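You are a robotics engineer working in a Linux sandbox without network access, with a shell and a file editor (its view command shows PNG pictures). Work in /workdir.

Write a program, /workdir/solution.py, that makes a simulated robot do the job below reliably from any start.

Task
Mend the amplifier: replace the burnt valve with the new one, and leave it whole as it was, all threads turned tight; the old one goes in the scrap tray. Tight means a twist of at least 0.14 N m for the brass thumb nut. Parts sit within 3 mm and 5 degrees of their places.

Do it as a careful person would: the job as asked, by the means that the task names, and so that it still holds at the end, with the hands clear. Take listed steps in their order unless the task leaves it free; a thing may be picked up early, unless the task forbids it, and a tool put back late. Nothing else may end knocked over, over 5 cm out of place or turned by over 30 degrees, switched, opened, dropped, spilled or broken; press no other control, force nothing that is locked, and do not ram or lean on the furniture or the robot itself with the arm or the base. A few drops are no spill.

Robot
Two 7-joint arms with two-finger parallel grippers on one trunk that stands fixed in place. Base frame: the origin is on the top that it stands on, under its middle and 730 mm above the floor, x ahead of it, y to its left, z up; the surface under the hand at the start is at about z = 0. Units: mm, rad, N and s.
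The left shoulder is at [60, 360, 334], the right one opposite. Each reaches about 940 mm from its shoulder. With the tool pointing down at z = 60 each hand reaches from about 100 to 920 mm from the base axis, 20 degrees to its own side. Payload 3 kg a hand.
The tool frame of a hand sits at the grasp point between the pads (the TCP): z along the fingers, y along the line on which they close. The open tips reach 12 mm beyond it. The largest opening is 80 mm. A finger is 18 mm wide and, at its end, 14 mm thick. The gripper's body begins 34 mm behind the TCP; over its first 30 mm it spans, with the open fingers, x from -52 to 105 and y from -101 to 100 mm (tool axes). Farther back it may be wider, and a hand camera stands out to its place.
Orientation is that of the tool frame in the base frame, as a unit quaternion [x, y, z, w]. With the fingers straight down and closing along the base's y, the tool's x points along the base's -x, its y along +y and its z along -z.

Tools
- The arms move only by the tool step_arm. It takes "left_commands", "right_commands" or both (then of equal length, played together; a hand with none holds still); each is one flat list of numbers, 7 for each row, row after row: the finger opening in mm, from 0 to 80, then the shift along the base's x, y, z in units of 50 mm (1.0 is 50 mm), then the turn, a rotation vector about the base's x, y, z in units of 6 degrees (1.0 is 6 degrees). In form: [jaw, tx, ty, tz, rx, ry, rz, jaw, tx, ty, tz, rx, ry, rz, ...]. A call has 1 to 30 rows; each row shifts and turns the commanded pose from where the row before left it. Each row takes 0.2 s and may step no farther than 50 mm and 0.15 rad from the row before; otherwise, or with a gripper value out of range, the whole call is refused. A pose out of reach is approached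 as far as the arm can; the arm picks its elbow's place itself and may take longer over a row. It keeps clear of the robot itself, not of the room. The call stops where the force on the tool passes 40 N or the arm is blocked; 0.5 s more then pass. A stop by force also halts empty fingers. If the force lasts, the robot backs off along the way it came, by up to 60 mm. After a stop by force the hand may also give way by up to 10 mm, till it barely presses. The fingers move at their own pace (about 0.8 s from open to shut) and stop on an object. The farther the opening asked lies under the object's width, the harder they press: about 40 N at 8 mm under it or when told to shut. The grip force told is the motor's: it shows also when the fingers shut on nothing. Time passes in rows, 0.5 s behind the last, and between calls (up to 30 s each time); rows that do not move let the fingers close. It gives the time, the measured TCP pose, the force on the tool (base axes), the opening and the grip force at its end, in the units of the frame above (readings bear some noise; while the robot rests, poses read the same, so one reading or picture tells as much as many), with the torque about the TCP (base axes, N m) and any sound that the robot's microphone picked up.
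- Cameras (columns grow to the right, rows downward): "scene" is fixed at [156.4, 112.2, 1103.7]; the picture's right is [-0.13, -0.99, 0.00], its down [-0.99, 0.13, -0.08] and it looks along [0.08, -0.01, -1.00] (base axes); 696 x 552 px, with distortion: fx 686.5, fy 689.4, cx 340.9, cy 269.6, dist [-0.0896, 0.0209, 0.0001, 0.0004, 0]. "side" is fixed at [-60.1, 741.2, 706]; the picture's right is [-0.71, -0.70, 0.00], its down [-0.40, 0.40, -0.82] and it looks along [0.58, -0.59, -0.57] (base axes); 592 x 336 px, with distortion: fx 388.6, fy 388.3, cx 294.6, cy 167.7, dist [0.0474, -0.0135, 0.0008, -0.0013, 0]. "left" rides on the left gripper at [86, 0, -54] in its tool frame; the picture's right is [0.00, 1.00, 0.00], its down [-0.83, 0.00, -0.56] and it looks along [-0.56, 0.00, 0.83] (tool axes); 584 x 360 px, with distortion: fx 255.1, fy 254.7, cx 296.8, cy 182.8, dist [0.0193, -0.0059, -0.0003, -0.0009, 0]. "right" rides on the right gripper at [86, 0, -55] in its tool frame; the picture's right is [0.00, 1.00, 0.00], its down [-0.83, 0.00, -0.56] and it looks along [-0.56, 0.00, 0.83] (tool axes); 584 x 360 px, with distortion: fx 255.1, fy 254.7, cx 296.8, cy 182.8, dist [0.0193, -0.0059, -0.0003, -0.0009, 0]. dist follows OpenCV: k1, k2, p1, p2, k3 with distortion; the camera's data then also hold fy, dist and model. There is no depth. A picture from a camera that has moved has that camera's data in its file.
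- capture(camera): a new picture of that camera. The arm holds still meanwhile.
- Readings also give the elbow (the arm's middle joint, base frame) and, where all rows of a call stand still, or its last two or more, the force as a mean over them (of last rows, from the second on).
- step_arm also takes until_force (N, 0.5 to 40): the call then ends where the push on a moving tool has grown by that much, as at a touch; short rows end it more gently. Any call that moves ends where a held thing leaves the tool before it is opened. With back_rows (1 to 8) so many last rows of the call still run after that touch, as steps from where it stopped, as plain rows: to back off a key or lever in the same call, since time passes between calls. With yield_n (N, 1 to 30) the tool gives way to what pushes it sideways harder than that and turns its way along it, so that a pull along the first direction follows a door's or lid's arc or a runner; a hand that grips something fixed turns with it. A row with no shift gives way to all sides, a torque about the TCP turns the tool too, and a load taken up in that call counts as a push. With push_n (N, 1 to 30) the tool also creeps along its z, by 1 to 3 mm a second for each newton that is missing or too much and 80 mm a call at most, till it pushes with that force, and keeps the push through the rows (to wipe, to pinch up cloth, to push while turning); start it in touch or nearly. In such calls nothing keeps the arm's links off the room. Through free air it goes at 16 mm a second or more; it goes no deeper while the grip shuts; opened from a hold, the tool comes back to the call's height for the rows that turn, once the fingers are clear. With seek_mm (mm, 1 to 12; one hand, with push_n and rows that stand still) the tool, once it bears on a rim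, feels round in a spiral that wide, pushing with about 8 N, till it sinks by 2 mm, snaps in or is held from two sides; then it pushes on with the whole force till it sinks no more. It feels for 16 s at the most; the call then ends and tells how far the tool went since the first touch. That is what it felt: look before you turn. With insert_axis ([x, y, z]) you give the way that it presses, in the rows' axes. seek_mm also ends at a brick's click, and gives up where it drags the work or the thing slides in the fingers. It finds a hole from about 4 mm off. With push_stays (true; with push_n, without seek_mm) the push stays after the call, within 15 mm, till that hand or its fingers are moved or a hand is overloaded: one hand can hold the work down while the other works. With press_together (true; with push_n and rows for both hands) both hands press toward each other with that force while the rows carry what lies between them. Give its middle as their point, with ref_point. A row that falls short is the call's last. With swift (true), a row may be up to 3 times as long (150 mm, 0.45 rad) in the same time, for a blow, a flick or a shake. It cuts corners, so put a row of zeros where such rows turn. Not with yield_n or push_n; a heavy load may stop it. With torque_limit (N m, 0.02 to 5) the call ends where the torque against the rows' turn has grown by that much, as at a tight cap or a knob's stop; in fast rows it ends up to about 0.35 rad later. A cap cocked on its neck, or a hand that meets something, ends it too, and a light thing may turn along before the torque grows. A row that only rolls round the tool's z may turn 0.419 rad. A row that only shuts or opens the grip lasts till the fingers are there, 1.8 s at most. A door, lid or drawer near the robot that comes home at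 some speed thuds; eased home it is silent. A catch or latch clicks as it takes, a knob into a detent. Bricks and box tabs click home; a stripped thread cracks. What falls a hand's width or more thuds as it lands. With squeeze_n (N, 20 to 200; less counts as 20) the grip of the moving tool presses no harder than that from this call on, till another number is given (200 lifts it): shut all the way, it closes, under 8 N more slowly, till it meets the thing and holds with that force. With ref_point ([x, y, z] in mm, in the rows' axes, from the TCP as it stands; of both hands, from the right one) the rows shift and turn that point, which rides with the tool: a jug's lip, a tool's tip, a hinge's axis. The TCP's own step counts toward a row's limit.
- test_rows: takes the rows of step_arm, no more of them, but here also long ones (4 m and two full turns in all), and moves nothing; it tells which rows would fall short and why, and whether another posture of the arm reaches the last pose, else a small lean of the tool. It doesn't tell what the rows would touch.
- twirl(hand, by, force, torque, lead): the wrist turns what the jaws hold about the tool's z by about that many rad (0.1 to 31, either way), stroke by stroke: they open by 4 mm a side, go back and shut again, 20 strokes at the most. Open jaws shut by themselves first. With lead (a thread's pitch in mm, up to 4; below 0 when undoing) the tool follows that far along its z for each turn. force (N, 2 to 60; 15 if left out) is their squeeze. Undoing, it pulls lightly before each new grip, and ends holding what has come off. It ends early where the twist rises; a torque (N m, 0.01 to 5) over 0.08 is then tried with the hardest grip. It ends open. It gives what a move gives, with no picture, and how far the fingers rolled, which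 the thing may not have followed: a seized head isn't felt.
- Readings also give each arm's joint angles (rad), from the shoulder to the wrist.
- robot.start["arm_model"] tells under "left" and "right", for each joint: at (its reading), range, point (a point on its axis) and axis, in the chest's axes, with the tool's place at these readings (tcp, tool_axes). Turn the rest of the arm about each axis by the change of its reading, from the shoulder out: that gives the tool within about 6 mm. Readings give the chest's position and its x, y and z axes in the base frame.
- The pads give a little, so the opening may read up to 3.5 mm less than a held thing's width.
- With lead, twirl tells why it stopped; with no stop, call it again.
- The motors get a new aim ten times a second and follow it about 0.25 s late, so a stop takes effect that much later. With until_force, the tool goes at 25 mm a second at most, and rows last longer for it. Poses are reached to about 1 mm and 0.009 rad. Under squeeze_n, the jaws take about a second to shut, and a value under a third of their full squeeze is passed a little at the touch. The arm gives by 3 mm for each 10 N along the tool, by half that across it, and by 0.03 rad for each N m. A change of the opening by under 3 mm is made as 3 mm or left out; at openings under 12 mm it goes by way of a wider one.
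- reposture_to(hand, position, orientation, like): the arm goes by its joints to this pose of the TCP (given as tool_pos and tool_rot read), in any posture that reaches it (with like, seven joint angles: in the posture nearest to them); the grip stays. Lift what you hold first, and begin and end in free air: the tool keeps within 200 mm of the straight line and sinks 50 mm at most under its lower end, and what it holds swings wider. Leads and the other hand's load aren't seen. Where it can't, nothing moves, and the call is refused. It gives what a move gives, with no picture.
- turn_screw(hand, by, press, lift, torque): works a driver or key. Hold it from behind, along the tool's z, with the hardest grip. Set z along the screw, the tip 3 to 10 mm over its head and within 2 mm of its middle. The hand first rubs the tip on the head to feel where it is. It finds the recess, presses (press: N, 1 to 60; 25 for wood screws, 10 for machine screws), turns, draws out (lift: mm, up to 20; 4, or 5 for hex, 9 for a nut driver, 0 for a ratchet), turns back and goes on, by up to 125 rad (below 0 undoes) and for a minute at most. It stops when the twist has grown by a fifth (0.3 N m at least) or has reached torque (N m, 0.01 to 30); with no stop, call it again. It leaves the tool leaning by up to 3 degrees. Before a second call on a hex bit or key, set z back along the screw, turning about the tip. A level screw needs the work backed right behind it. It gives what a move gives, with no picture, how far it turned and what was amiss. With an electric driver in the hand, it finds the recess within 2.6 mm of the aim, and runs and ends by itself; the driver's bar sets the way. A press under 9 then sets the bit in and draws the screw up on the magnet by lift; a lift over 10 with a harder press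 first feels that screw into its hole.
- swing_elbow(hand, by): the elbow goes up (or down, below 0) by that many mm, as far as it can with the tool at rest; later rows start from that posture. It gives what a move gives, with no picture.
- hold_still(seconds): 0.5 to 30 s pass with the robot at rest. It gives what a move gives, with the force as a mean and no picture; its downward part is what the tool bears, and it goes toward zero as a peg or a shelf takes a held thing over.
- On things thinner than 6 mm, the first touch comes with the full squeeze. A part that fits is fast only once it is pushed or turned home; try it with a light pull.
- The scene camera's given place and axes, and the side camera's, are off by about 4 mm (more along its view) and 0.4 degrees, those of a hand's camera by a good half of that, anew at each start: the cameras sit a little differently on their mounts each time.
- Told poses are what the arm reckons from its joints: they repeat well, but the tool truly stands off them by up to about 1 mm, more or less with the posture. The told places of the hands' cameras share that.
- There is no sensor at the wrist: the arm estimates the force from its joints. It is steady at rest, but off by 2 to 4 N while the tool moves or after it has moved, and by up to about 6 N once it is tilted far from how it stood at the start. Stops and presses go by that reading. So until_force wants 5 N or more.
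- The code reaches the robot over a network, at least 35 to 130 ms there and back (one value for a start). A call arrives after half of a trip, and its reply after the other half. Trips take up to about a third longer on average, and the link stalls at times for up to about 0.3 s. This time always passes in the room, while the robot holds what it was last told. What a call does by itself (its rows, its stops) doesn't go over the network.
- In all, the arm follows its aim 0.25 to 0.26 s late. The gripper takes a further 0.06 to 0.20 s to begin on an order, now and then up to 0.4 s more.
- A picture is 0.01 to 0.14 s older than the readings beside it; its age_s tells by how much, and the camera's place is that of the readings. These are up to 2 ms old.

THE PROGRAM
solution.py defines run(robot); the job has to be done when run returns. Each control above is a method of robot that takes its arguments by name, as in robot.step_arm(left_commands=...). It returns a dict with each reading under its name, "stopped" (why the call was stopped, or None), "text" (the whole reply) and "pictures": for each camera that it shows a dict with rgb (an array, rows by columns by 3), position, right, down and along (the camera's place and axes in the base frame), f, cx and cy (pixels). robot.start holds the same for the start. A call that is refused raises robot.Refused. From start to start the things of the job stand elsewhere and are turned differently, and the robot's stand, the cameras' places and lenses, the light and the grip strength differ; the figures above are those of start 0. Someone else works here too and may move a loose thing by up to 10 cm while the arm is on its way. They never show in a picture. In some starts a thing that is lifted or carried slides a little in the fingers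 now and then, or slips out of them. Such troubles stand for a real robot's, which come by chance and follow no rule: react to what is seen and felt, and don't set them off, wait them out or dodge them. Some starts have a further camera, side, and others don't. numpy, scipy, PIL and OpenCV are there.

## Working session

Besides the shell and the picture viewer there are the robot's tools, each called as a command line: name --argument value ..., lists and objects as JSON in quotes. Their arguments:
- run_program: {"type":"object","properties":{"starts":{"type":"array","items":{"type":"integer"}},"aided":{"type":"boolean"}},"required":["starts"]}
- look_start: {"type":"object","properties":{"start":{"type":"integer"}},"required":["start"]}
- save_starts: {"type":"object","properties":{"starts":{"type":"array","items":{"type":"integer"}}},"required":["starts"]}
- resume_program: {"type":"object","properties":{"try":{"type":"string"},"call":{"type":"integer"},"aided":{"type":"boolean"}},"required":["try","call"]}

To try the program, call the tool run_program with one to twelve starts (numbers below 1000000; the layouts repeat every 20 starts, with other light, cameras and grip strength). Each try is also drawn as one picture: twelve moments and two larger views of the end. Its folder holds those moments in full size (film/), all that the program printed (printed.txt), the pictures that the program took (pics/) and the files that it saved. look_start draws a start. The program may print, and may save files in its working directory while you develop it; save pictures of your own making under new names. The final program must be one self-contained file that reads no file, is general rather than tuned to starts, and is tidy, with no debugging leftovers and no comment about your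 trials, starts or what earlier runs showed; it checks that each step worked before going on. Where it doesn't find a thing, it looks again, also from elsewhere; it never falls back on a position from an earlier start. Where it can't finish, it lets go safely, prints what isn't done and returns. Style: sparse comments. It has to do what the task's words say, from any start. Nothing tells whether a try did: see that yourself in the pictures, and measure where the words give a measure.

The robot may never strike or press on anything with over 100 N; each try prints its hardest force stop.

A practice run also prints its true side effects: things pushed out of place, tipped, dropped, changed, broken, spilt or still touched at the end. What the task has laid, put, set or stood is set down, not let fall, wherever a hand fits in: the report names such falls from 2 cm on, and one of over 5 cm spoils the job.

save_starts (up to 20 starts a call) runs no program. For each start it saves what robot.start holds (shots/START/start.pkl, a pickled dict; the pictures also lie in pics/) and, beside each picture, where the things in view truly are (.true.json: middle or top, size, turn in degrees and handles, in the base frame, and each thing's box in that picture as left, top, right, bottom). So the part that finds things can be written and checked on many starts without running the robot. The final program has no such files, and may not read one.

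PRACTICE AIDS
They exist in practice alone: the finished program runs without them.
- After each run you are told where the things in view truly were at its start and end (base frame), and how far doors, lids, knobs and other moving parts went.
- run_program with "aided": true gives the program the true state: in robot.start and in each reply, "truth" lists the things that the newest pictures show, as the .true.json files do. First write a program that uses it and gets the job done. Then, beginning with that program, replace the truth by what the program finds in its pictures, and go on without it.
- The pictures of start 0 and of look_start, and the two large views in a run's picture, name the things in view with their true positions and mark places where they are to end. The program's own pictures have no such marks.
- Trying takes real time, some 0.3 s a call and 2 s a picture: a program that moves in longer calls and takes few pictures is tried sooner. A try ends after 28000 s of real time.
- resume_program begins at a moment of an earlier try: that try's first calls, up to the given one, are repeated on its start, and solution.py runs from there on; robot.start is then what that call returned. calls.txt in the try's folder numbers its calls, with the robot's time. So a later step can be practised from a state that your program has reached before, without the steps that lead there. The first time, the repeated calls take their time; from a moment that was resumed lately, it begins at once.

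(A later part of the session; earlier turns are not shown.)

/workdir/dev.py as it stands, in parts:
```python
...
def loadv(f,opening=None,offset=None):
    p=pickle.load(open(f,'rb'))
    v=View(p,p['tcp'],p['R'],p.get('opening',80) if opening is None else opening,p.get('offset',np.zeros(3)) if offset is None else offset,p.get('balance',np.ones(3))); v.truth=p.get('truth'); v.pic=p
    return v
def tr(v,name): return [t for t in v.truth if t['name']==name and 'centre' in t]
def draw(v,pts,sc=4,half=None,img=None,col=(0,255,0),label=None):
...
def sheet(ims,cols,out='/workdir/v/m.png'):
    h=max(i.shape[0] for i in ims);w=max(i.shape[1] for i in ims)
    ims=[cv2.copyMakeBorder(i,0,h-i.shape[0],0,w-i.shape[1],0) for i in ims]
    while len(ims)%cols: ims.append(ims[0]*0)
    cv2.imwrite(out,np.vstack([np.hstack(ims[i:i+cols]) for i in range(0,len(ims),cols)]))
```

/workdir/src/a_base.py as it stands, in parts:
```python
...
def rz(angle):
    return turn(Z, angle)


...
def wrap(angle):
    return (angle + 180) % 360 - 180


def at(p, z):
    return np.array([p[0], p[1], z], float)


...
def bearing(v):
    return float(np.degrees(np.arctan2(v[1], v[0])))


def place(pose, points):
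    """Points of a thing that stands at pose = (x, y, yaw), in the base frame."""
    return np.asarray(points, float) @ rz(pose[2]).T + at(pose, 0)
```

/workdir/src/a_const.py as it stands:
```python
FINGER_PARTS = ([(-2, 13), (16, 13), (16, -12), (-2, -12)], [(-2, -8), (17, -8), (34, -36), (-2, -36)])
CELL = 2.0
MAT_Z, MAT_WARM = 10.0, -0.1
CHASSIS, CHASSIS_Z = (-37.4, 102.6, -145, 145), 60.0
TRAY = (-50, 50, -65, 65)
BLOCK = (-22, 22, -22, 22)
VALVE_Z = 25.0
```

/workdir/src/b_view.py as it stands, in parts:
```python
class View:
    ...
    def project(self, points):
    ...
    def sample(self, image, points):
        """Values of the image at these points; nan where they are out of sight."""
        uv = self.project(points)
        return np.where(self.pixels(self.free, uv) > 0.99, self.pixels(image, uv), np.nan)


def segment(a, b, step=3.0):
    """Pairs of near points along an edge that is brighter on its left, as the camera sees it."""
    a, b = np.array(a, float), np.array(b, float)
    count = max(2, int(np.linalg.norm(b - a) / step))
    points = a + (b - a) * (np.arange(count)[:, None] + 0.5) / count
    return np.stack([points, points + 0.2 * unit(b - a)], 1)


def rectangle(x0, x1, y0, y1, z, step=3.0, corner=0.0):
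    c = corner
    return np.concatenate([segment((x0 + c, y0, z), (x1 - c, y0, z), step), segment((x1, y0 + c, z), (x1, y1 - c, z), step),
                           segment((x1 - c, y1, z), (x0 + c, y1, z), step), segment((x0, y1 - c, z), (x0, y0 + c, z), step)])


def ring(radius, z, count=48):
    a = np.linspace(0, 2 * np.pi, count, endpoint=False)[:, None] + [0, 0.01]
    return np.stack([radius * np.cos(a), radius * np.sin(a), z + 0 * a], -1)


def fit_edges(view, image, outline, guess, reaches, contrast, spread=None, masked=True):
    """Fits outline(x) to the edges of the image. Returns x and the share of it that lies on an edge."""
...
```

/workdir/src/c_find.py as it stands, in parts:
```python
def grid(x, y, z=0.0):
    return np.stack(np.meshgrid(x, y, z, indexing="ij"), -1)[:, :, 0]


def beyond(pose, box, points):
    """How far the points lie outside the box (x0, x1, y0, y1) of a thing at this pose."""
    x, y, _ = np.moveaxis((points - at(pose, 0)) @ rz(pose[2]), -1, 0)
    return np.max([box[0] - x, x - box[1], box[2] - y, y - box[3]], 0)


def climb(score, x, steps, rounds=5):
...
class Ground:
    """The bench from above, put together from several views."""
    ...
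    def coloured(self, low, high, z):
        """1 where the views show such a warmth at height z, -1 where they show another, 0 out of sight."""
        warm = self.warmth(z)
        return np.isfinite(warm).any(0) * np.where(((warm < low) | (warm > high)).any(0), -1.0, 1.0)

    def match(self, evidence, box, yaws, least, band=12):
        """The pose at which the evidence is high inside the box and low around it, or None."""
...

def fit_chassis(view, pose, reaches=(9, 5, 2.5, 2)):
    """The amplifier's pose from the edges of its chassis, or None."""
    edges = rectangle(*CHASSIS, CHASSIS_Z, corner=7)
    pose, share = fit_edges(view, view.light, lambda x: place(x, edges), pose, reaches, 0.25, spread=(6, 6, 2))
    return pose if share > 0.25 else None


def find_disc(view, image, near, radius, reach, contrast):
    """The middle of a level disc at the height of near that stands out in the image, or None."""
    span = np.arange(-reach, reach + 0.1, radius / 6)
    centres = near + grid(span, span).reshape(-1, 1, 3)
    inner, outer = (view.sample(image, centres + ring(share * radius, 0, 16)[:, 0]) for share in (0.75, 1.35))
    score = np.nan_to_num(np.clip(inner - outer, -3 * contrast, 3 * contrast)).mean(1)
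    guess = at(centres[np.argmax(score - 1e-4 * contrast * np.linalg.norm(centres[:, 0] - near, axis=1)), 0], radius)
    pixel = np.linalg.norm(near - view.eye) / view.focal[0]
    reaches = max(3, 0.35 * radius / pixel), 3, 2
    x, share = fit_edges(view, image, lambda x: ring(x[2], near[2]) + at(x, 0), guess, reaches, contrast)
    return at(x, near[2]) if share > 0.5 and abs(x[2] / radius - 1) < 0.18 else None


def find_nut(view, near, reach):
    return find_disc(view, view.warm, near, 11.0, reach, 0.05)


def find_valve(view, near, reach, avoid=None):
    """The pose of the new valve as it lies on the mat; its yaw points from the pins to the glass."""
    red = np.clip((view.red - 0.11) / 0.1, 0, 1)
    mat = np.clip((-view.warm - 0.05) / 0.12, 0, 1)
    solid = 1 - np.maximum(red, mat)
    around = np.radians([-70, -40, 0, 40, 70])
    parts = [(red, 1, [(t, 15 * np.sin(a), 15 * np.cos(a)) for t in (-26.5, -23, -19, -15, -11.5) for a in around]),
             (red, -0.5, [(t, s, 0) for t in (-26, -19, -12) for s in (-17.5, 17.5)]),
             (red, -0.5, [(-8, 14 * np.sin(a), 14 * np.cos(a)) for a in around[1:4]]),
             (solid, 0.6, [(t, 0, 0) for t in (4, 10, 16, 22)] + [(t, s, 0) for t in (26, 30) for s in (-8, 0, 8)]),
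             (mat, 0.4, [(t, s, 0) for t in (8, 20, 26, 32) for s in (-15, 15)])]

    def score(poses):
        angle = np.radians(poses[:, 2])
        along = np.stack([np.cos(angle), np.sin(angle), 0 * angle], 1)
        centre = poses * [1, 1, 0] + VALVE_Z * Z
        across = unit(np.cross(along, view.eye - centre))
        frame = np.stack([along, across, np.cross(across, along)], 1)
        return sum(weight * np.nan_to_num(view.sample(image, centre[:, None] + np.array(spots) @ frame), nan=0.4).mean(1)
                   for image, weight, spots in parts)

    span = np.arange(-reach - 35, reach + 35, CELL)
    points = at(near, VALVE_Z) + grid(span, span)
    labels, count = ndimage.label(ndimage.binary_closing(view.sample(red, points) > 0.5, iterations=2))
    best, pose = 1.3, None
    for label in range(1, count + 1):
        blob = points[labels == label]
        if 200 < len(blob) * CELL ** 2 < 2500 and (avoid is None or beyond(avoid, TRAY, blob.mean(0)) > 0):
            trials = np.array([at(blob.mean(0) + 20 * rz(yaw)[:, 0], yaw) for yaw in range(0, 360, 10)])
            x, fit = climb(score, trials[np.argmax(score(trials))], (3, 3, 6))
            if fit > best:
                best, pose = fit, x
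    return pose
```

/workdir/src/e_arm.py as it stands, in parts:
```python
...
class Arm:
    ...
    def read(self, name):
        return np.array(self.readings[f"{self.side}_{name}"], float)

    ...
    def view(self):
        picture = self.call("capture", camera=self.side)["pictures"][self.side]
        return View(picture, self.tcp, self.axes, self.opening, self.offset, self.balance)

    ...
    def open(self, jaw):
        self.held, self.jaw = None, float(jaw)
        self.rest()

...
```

```bash
cd /workdir && python - <<'EOF'
import re
s=open('src/c_find.py').read()
old=s[s.index('def fit_chassis'):s.index('def find_disc')]
new='''def fit_chassis(view, pose, caged):
    """The amplifier's pose from the edges of its chassis as seen from above it, or None."""
    edges = rectangle(*CHASSIS, CHASSIS_Z, step=2, corner=7)
    top = place(pose, edges[:, :1])
    rays = top + np.linspace(0, 110, 23)[:, None] * (view.eye - top) / (view.eye[2] - CHASSIS_Z)
    hidden = [(beyond(pose, box, rays) < 5) & (rays[..., 2] < z + 3) for box, z in FITTINGS + [CAGE_BODY] * caged]
    edges = edges[~np.any(hidden, (0, 2))]
    pose, share = fit_edges(view, view.grey, lambda x: place(x, edges), pose, (9, 5, 2.5, 2), 10, spread=(8, 8, 3))
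    return (pose,share,edges) if share > 0.0 else None


'''
open('src/c_find.py','w').write(s.replace(old,new))
s=open('src/a_const.py').read()
s=s.replace('TRAY =','''FITTINGS = [((44, 108, -40, 126), 122), ((68, 102, -113, -79), 113), ((-20, 20, -74, 76), 140), ((-53, -37, -135, -20), 50)]
CAGE_BODY = ((-28, 28, -90, 90), 154)
TRAY =''')
open('src/a_const.py','w').write(s)
EOF
cat > t.py <<'EOF'
from dev import *
ims=[]
fs=[f for s in (20,23,45) for f in sorted(glob.glob(f'runs/028_start{s}/p*_run.pkl'))[4:6]+[sorted(glob.glob(f'runs/028_start{s}/p*_l_run.pkl'))[2]]]+['runs/025_start0/m1_150.pkl','runs/025_start0/m-1_150.pkl','runs/015_start0/k0.pkl']
for f in fs:
    v=loadv(f); c=tr(v,'amplifier chassis')[0]['centre']; y0=c[1]
    r=[fit_chassis(v,np.array([352.4+dx,y0+dy,w]),'k0' not in f) for dx,dy,w in ((0,0,0),(4,-4,1.5),(-4,3,-1.5))]
    print(f[5:],v.eye,[(x[0]-[352.4,y0,0],round(x[1],2)) for x in r])
    ims.append(draw(v,place(r[0][0],r[0][2][:,0]),sc=1.2,half=170))
sheet(ims,4)
for f in sorted(glob.glob('v/vv_*.pkl')):
    v=loadv(f); T=tr(v,'new valve')
    if not T: continue
    T=T[0]; val=find_valve(v,T['centre'],100)
    print(f[5:-4],None if val is None else np.r_[val[:2]-T['centre'][:2],wrap(val[2]-T['yaw'])].round(1),end=' | ')
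EOF
python t.py
```

```text
028_start20/p0011_r_run.pkl [301.15 125.81 422.98] [(array([-1.87, -1.03, -0.05]), 0.92), (array([-1.87, -1.08, -0.05]), 0.92), (array([-1.91, -1.02, -0.04]), 0.91)]
028_start20/p0014_r_run.pkl [370.44 219.8  324.79] [(array([-1.44,  0.2 , -0.15]), 1.0), (array([-1.41,  0.2 , -0.15]), 1.0), (array([-1.46,  0.21, -0.16]), 1.0)]
028_start20/p0094_l_run.pkl [373.77  29.59 329.16] [(array([-0.39, -0.85,  0.09]), 0.82), (array([-0.39, -0.86,  0.09]), 0.82), (array([-0.39, -0.85,  0.09]), 0.82)]
028_start23/p0011_r_run.pkl [298.72  25.2  424.03] [(array([-1.89, -0.82,  0.08]), 0.88), (array([-1.89, -0.79,  0.08]), 0.89), (array([-1.89, -0.87,  0.08]), 0.88)]
028_start23/p0014_r_run.pkl [372.58 118.05 326.53] [(array([-1.49,  0.11,  0.01]), 1.0), (array([-1.48,  0.11,  0.01]), 1.0), (array([-1.51,  0.12, -0.  ]), 1.0)]
028_start23/p0097_l_run.pkl [372.84 -67.11 325.33] [(array([-1.19,  0.3 ,  0.04]), 0.81), (array([-1.19,  0.3 ,  0.04]), 0.81), (array([-1.19,  0.3 ,  0.04]), 0.82)]
028_start45/p0011_r_run.pkl [299.68  77.88 419.04] [(array([-0.88, -1.55, -0.26]), 0.9), (array([-0.88, -1.46, -0.27]), 0.9), (array([-0.88, -1.58, -0.26]), 0.9)]
028_start45/p0014_r_run.pkl [371.54 169.35 322.61] [(array([-0.12,  1.33, -0.31]), 1.0), (array([-0.1 ,  1.33, -0.3 ]), 1.0), (array([-0.14,  1.34, -0.32]), 1.0)]
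028_start45/p0099_l_run.pkl [372.29 -18.39 326.79] [(array([-0.22, -0.01,  0.1 ]), 0.8), (array([-0.22, -0.01,  0.1 ]), 0.8), (array([-0.22, -0.01,  0.1 ]), 0.81)]
025_start0/m1_150.pkl [374.1 218.3 325.5] [(array([ 3.44,  1.22, -0.14]), 1.0), (array([ 3.46,  1.21, -0.14]), 1.0), (array([ 3.43,  1.22, -0.15]), 1.0)]
025_start0/m-1_150.pkl [374.5  30.6 324.2] [(array([-1.09, -2.53, -0.01]), 0.82), (array([-1.09, -2.53, -0.01]), 0.82), (array([-1.08, -2.53, -0.01]), 0.82)]
015_start0/k0.pkl [340.8 180.3 210.6] [(array([-1.28, -2.73, -0.25]), 0.94), (array([-1.26, -2.73, -0.24]), 0.94), (array([-1.37, -2.73, -0.29]), 0.93)]
29_v0a None | 29_v200 [-0.8 -0.4  2.6] | 30_v0a [ 2.5 -1.2  4.9] | 30_v0b [1.8 0.5 5.2] | 30_v0c [1.  1.3 5.6] | 30_v200 [ 1.3 -0.1  3.4] | 31_v0a [-1.5  3.2  0.1] | 31_v0b None | 31_v0c None | 31_v200 [-1.4 -0.3  2. ] | 34_v0a [ 31.5 -20.6 171.1] | 34_v0b [ 31.7 -21.4 168.1] | 34_v0c None | 34_v200 [ 31.3 -20.4 174.1] | 37_v0a [  -3.3  -37.2 -179. ] | 37_v0b [  -2.2  -38.1 -177.5] | 37_v0c None | 37_v200 [  -0.5  -40.  -169.5] | 38_v0a [-2.  -0.7 84.2] | 38_v0b [-1.2  0.3 79.4] | 38_v200 [-0.4 -0.8  2.2] | 49_v0a [ -18.9  -32.3 -173.5] | 49_v200 [-0.4  0.3  2.4] | 50_v0a [ 1.4 -3.   3.4] | 50_v0b [ 0.6 -1.4  1.1] | 50_v0c [ 0.1 -0.8 -0.8] | 50_v200 [ 1.  -0.5  3.4] | 51_v0a [-1.8  4.7  1.2] | 51_v0b [-1.1  4.3  0.1] | 51_v0c None | 51_v200 [-0.2  0.8 -0.2] | 54_v0a [ 30.9 -19.9 172.6] | 54_v0b [ 30.9 -20.5 169.2] | 54_v0c None | 54_v200 [-0.6  1.6 -1.1] | 57_v0a [   2.1  -37.4 -167.4] | 57_v0b [  -1.   -38.5 -177.8] | 57_v0c None | 57_v200 [  12.9  -35.4 -133. ] | 58_v0a [-1.8 -0.2  0.4] | 58_v0b [-4.  -2.4  0.8] | 58_v0c None | 58_v200 [-0.8 -0.1  0.8] | 
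```

View /workdir/v/m.png

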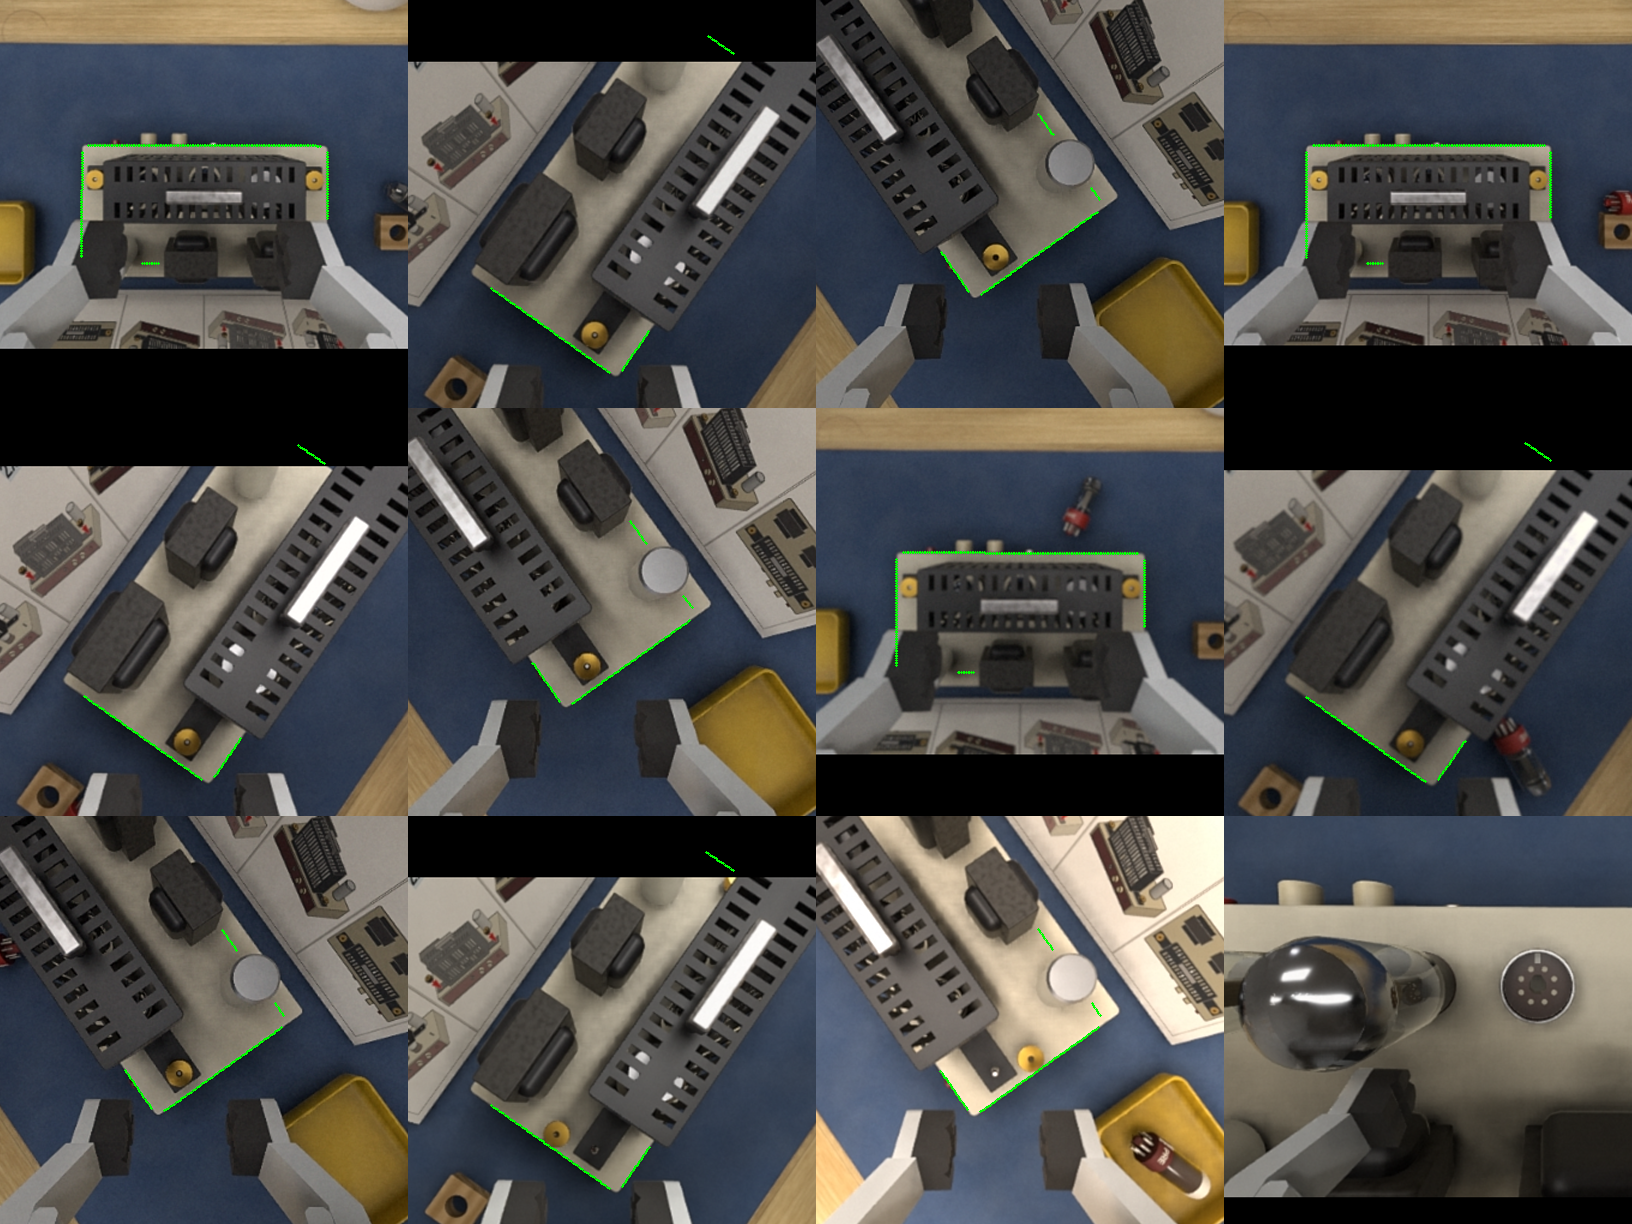

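```bash
cd /workdir && cat > t.py <<'EOF'
from dev import *
ims=[]
for n in ('29_v0a','31_v0b','31_v0c','34_v0a','34_v200','37_v0c','30_v0b','51_v0a','57_v200','58_v0c'):
    v=loadv(f'v/vv_{n}.pkl'); t=tr(v,'new valve')[0]; c=np.array(t['centre']); a=rz(t['yaw'])[:,0]
    pts=np.array([c-42*a,c+42*a]); uv=v.project(pts); h=(uv.max(0)-uv.min(0)).max()/2+15
    for img in (v.red*400+80,v.warm*300+128): ims.append(draw(v,pts,sc=90/h,half=h,label=n,img=img))
    print(n,'base red',v.sample(v.red,[c+t*a+15*Z for t in (-25,-19,-13)]),'glass warm',v.sample(v.warm,[c+t*a for t in (0,10,20,30)]),'side',v.sample(v.warm,[c+t*a+np.cross(Z,a)*17 for t in (0,10,20,30)]),'block red',v.sample(v.red,[[411,tr(v,'valve cage')[0]['centre'][1]+265,26]]) if tr(v,'valve cage') else '')
sheet(ims,8)
print(tr(v,'amplifier chassis'),tr(loadv('runs/028_start20/p0011_r_run.pkl'),'amplifier chassis'))
EOF
python t.py
```

```text
29_v0a base red [0.28 0.27 0.27] glass warm [0.05 0.06 0.02 0.05] side [-0.2  -0.21 -0.21 -0.2 ] block red [0.11]
31_v0b base red [0.31 0.34 0.35] glass warm [0.07 0.08 0.09 0.05] side [-0.23 -0.22 -0.23 -0.21] block red [nan]
31_v0c base red [ nan  nan 0.26] glass warm [0.09 0.07 0.08 0.04] side [-0.22   nan -0.24 -0.22] block red [nan]
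34_v0a base red [0.44 0.47 0.46] glass warm [0.09 0.11 0.06 0.02] side [-0.22 -0.21 -0.21 -0.2 ] block red [0.11]
34_v200 base red [0.3  0.31 0.31] glass warm [0.06 0.07 0.07 0.03] side [-0.21 -0.21 -0.2  -0.21] block red [0.11]
37_v0c base red [nan nan nan] glass warm [0.05 0.08 0.09 0.04] side [-0.21   nan -0.26 -0.23] block red [nan]
30_v0b base red [0.43 0.41 0.4 ] glass warm [0.41 0.06 0.06 0.03] side [-0.23 -0.23 -0.23  0.25] block red [0.11]
51_v0a base red [0.27 0.3  0.3 ] glass warm [0.07 0.08 0.07 0.03] side [-0.21 -0.24 -0.22 -0.22] block red [0.11]
57_v200 base red [0.28 0.29 0.3 ] glass warm [0.04 0.07 0.07 0.05] side [-0.22 -0.22 -0.22 -0.21] block red [0.11]
58_v0c base red [ nan 0.24 0.25] glass warm [0.11 0.04 0.06 0.  ] side [-0.24 -0.29 -0.23 -0.23] block red [nan]
[{'name': 'amplifier chassis', 'centre': [385.0, 125.0, 66.0], 'size': [290.0, 170.0, 112.0], 'yaw': -90.0, 'tilt': 0, 'foot_top_z': [10.0, 122.0]}] [{'name': 'amplifier chassis', 'centre': [385.0, 125.0, 66.0], 'size': [290.0, 170.0, 112.0], 'yaw': -90.0, 'tilt': 0, 'foot_top_z': [10.0, 122.0]}]
```

View /workdir/v/m.png

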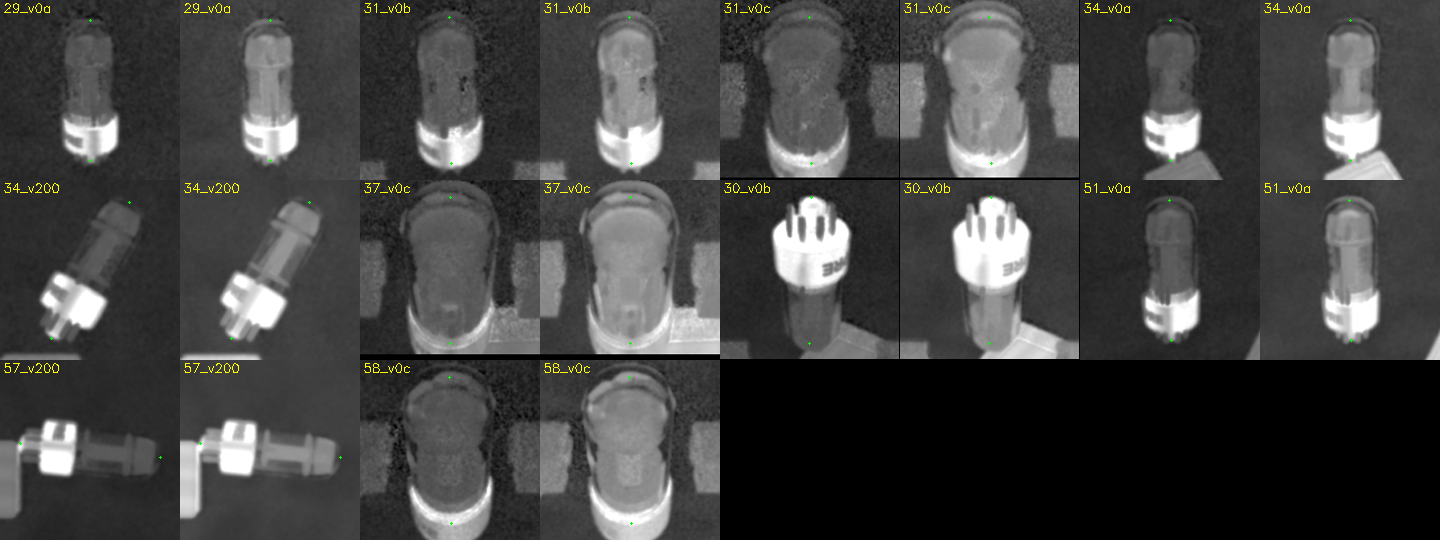

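```bash
cd /workdir && python - <<'EOF'
s=open('src/c_find.py').read()
s=s.replace("""    red = np.clip((view.red - 0.11) / 0.1, 0, 1)
    mat = np.clip((-view.warm - 0.05) / 0.12, 0, 1)
    solid = 1 - np.maximum(red, mat)
""","""    red = np.clip((view.red - 0.11) / 0.12, 0, 1)
    metal = np.clip(1.4 - np.abs(view.warm - 0.05) / 0.14, 0, 1)
""")
s=s.replace("(solid, 0.6,","(metal, 0.8,").replace("(mat, 0.4, [(t, s, 0) for t in (8, 20, 26, 32) for s in (-15, 15)])]","(metal, -0.6, [(t, s, 0) for t in (8, 16, 22, 26, 30) for s in (-13.5, 13.5)])]")
s=s.replace("""            trials = np.array([at(blob.mean(0) + 20 * rz(yaw)[:, 0], yaw) for yaw in range(0, 360, 10)])
            x, fit = climb(score, trials[np.argmax(score(trials))], (3, 3, 6))
""","""            bases = blob.mean(0) + grid(np.arange(-16, 17, 4), np.arange(-16, 17, 4)).reshape(-1, 3)
            trials = np.concatenate([(bases + 19 * rz(yaw)[:, 0]) * [1, 1, 0] + yaw * Z for yaw in range(0, 360, 10)])
            x, fit = climb(score, trials[np.argmax(score(trials))], (2, 2, 4), 4)
""").replace("< 2500","< 4000").replace("best, pose = 1.3, None","best, pose = 0.9, None").replace("""                best, pose = fit, x
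    return pose""","""                best, pose = fit, x
    global Q; Q=best
    return pose""")
open('src/c_find.py','w').write(s)
EOF
cat > t.py <<'EOF'
from dev import *
for f in sorted(glob.glob('v/vv_*.pkl'))+sorted(glob.glob('v/sv_*.pkl')):
    v=loadv(f); T=tr(v,'new valve')
    if not T: continue
    T=T[0]; val=find_valve(v,T['centre'],100 if 'vv' in f else 500)
    print(f[5:-4],None if val is None else np.r_[val[:2]-T['centre'][:2],wrap(val[2]-T['yaw'])].round(1),round(find_valve.__globals__['Q'],2),end=' | ')
print()
for f in [sorted(glob.glob(f'runs/028_start{s}/p*_l_run.pkl'))[2] for s in (20,23,45)]:
    v=loadv(f); y0=tr(v,'amplifier chassis')[0]['centre'][1]
    def out(x): return place(x[:3],np.concatenate([segment((x[3],-145,60),(95,-145,60)),segment((x[3],-115,60),(x[3],-138,60),1),segment((x[4],-138,60),(x[4],-122,60),1),segment((x[4],-70,60),(x[4],-45,60),1)]))
    nut=find_nut(v,np.array([352,y0-124,77.]),10)
    print(nut,fit_edges(v,v.grey,lambda x:out([nut[0],x[0],x[1],x[2],x[3]]),[y0,0,-38,106],(6,3,2),10))
for f in [sorted(glob.glob(f'runs/028_start{s}/p*_r_run.pkl'))[3] for s in (20,23,45)]:
    v=loadv(f); y0=tr(v,'amplifier chassis')[0]['centre'][1]
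    print(find_nut(v,np.array([352,y0+124,77.]),10)-[0,124,0],fit_chassis(v,np.array([352,y0,0.]),True)[0])
EOF
python t.py
```

```text
29_v0a [1.5 2.5 1.5] 1.59 | 29_v200 [-0.2 -0.3  1.5] 1.7 | 30_v0a [ 2.5 -1.2  4. ] 1.55 | 30_v0b [1.1 0.5 3.5] 1.53 | 30_v0c [0.2 1.5 3.5] 1.4 | 30_v200 [ 1.3 -0.6  2.5] 1.64 | 31_v0a [-1.4  3.1  0. ] 1.62 | 31_v0b [-1.8  3.  -1.5] 1.52 | 31_v0c None 0.9 | 31_v200 [-1.2 -0.2  1.5] 1.69 | 34_v0a [-6.   3.3  2.5] 1.37 | 34_v0b [-2.9  1.9  2. ] 1.48 | 34_v0c None 0.9 | 34_v200 [-1.3  0.5  2. ] 1.69 | 37_v0a [0.5 4.  0.5] 1.63 | 37_v0b [0.2 3.5 2. ] 1.51 | 37_v0c None 0.9 | 37_v200 [0.3 0.7 0.5] 1.68 | 38_v0a [-0.9 -1.2 85.5] 1.66 | 38_v0b [-1.3 -0.9 85. ] 1.61 | 38_v200 [-0.7 -0.7  1.5] 1.73 | 49_v0a [2.7 2.4 1. ] 1.55 | 49_v200 [-0.   0.4  1.5] 1.68 | 50_v0a [ 1.6 -2.2  4.5] 1.53 | 50_v0b [ 1.2 -0.8  3.5] 1.53 | 50_v0c [ 1.1 -0.1  3.5] 1.34 | 50_v200 [ 0.8 -0.5  3. ] 1.67 | 51_v0a [-2.   4.4  2. ] 1.54 | 51_v0b [-1.   4.1  0. ] 1.48 | 51_v0c None 0.9 | 51_v200 [-0.6  0.9  1. ] 1.7 | 54_v0a [-3.5  2.2  2. ] 1.38 | 54_v0b [-3.5  1.8  2.5] 1.41 | 54_v0c None 0.9 | 54_v200 [-2.4  0.8  1.5] 1.65 | 57_v0a [2.  2.  1.5] 1.58 | 57_v0b [3.4 2.2 1. ] 1.54 | 57_v0c None 0.9 | 57_v200 [0.6 1.1 0. ] 1.68 | 58_v0a [-5.5 -3.7  1.5] 1.39 | 58_v0b [-5.8 -4.3  0.5] 1.4 | 58_v0c None 0.9 | 58_v200 [-1.2 -0.2  1. ] 1.69 | 29L [-0.3 -1.3  2. ] 1.57 | 29R [ -23.5  -44.4 -165.5] 0.96 | 30L [ 1.6 -1.1  1. ] 1.63 | 30R None 0.9 | 31L [-2.3  1.   1.5] 1.58 | 31R None 0.9 | 34L [-2.   0.7  1. ] 1.63 | 34R [-2.9  3.5  0.5] 1.19 | 37L [-0.4  1.1  1. ] 1.62 | 37R None 0.9 | 38L [-2.3 -2.   2. ] 1.63 | 38R None 0.9 | 49L [0.4 1.  0.5] 1.64 | 49R [ -22.6  -39.  -167. ] 0.95 | 50L [ 2.1 -2.5  2. ] 1.62 | 50R None 0.9 | 51L [-0.   2.2  1.5] 1.61 | 51R None 0.9 | 54L [-3.5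  2.8  0. ] 1.63 | 54R [-1.5  0.6  0.5] 1.21 | 57L [1.3 1.2 1.5] 1.63 | 57R None 0.9 | 58L [-2.4 -0.3  1. ] 1.62 | 58R None 0.9 | 
[352.87   0.83  77.  ] (array([124.17,   0.06, -38.14, 106.  ]), 0.6203703703703703)
[352.39 -98.01  77.  ] (array([ 25.31,   0.03, -38.59, 106.  ]), 0.6095238095238096)
[353.33 -48.7   77.  ] (array([ 75.01,   0.07, -38.46, 106.  ]), 0.59)
[352.08 125.07  77.  ] [350.96 125.2   -0.15]
[351.89  24.85  77.  ] [350.91  25.11   0.01]
[354.23  75.77  77.  ] [352.28  76.33  -0.31]
```

```bash
cd /workdir && python - <<'EOF'
s=open('src/c_find.py').read()
s=s.replace("    global Q; Q=best\n","").replace("best, pose = 0.9, None","best, pose = 1.15, None").replace("    return (pose,share,edges) if share > 0.0 else None","    return pose if share > 0.5 else None")
s+='''

def find_cage(view):
    """The pose of the cage as it stands on the mat."""
    ground, (box, height) = Ground([view]), CAGE_BODY
    top = height - CHASSIS_Z + MAT_Z
    pose = ground.match(ground.coloured(MAT_WARM, 0.15, top), box, range(-90, 90, 4), 0.5)
    if pose is None:
        return None
    edges = rectangle(*box, top, corner=6)
    pose, share = fit_edges(view, -np.abs(view.warm), lambda x: place(x, edges), pose, (12, 6, 3, 2), 0.05, spread=(20, 20, 10))
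    return pose if share > 0.5 else None


def find_shield(view, near, reach):
    return find_disc(view, np.minimum(view.warm, 0.05), near, 20.0, reach, 0.04)


def find_hole(view, near):
    return find_disc(view, -view.light, near, 10.8, 14, 0.15)


def find_stripe(view, foot):
    """The bearing of the white stripe on the base of an upright valve, whose lower rim is at foot."""
    facing = bearing(view.eye - foot)
    angles = facing + np.arange(-66, 67.0)
    out = np.stack([np.cos(np.radians(angles)), np.sin(np.radians(angles)), 0 * angles], 1)
    wall = view.sample(view.red, foot + 15.2 * out[:, None] + np.arange(3, 16.0)[:, None] * Z)
    reddest = np.sort(wall, 1)[:, -3]
    dip = np.minimum(reddest[:-28], reddest[28:]) - ndimage.uniform_filter1d(np.nan_to_num(reddest, nan=1), 5)[14:-14]
    dip = np.nan_to_num(dip)
    best = np.argmax(dip)
    near = (np.abs(np.arange(len(dip)) - best) < 12) & (dip > dip[best] / 2)
    global W; W=wall,dip
    return np.average(angles[14:-14][near], weights=dip[near]) if dip[best] > 0.05 else None


def find_base(view, foot):
    """The middle of the lower rim of an upright valve's base, at the height of foot."""
    red = np.clip((view.red - 0.11) / 0.12, 0, 1)
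    frame = rz(bearing(view.eye - foot))
    around = np.radians(np.arange(-90, 91, 15))
    out = np.stack([np.cos(around), np.sin(around), 0 * around], 1) @ frame.T
    inner = np.concatenate([14.2 * out + z * Z for z in (1, 8, 15)])
    outer = np.concatenate([16.4 * out] + [16.4 * out[[0, -1]] + z * Z for z in (3, 6, 9, 12, 15)])

    def score(spots):
        spots = np.c_[spots, np.full(len(spots), foot[2])][:, None]
        return np.nan_to_num(view.sample(red, spots + inner)).mean(1) - np.nan_to_num(view.sample(red, spots + outer)).mean(1)

    spot, fit = climb(score, foot[:2], (3, 3))
    global Q; Q=fit
    return at(spot, foot[2]) if fit > 0.45 else None


'''
open('src/c_find.py','w').write(s)
s=open('src/a_const.py').read()
s=s.replace('(-37.4, 102.6, -145, 145)','(-38.6, 117.4, -145, 145)').replace('(44, 108, -40, 126)','(44, 112, -45, 126)')
open('src/a_const.py','w').write(s)
EOF
cat > t.py <<'EOF'
from dev import *
G=find_valve.__globals__
ims=[]
for f in ('024_start0/c0','023_start0/ft1','013_start0/c5'):
    v=loadv(f'runs/{f}.pkl',40); print(f,find_cage(v),tr(v,'valve cage'))
for f in ('015_start0/s2','022_start0/s0','015_start0/t0','015_start0/t3'):
    v=loadv(f'runs/{f}.pkl',56); c=np.array(tr(v,'valve shield')[0]['centre']); p=find_shield(v,at(c,86),100); print(f,p,c); ims.append(draw(v,ring(20,0)[:,0]+(p if p is not None else at(c,86)),sc=1.5,half=60))
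for f in ('016_start0/blk','016_start0/v0'):
    v=loadv(f'runs/{f}.pkl',80); print(f,find_hole(v,np.array([424,372,26.])))
for f in ('017_start0/i4','017_start0/i5','017_start0/i6','017_start0/i7-60','017_start0/i7-120','017_start0/i7-180','018_start0/g0','018_start0/g2','018_start0/g4','018_start0/g5','018_start0/k'):
    v=loadv(f'runs/{f}.pkl',60 if '017' in f else 27); T=tr(v,'new valve')[0]; c=np.array(T['centre']); foot=find_base(v,c-28*Z)
    if foot is None: print(f,None,G['Q']); continue
    print(f,foot-c,round(G['Q'],2),find_stripe(v,foot),T['yaw']-90,G['W'][1].max().round(2))
    ims.append(draw(v,np.r_[ring(15.2,0,24)[:,0]+foot],sc=2,half=45))
    ims.append(cv2.cvtColor(cv2.resize(np.clip(np.nan_to_num(G['W'][0]).T[::-1]*600,0,255).astype(np.uint8),(180,60)),cv2.COLOR_GRAY2BGR))
sheet(ims,8)
EOF
python t.py
```

```text
024_start0/c0 [ 246.18 -163.22    0.18] [{'name': 'valve cage', 'centre': [245.0, -165.0, 67.0], 'size': [275.0, 56.0, 114.0], 'yaw': -90.0, 'tilt': 0, 'foot_top_z': [10.0, 124.0]}]
023_start0/ft1 [ 246.34 -162.38    0.71] [{'name': 'valve cage', 'centre': [245.0, -165.0, 67.0], 'size': [275.0, 56.0, 114.0], 'yaw': -90.0, 'tilt': 0, 'foot_top_z': [10.0, 124.0]}]
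013_start0/c5 [ 245.91 -162.52    0.09] [{'name': 'valve cage', 'centre': [245.0, -165.0, 67.0], 'size': [275.0, 56.0, 114.0], 'yaw': -90.0, 'tilt': 0, 'foot_top_z': [10.0, 124.0]}]
015_start0/s2 None [399. -59.  48.]
022_start0/s0 None [399. -59.  48.]
015_start0/t0 None [399. -59.  48.]
015_start0/t3 None [399. -59.  48.]
016_start0/blk [430.21 375.88  26.  ]
016_start0/v0 [429.51 375.88  26.  ]
017_start0/i4 [  0.75   0.38 -28.  ] 0.49 None 30.0 -0.0
017_start0/i5 [  1.12   0.38 -28.  ] 0.49 None 30.0 -0.02
017_start0/i6 [ -3.     0.75 -28.  ] 0.47 None 30.0 -0.01
017_start0/i7-60 [  2.06  -0.19 -28.  ] 0.55 None 30.0 -0.01
017_start0/i7-120 [  2.44  -0.19 -28.  ] 0.62 28.318337257259174 30.0 0.25
017_start0/i7-180 [  0.19  -1.69 -28.  ] 0.57 33.760966588794496 30.0 0.37
018_start0/g0 [  3.56  -7.12 -28.  ] 0.46 None 30.0 0.01
018_start0/g2 [ -0.75  -1.31 -28.  ] 0.91 33.41020345515929 29.0 0.29
018_start0/g4 [  2.44  -1.12 -28.  ] 0.91 183.197346008318 -181.0 0.23
018_start0/g5 [  2.44   0.   -28.  ] 0.81 181.59201468917 -181.0 0.21
018_start0/k [ -2.06   2.62 -28.  ] 0.87 180.90901526046153 -182.0 0.22
```

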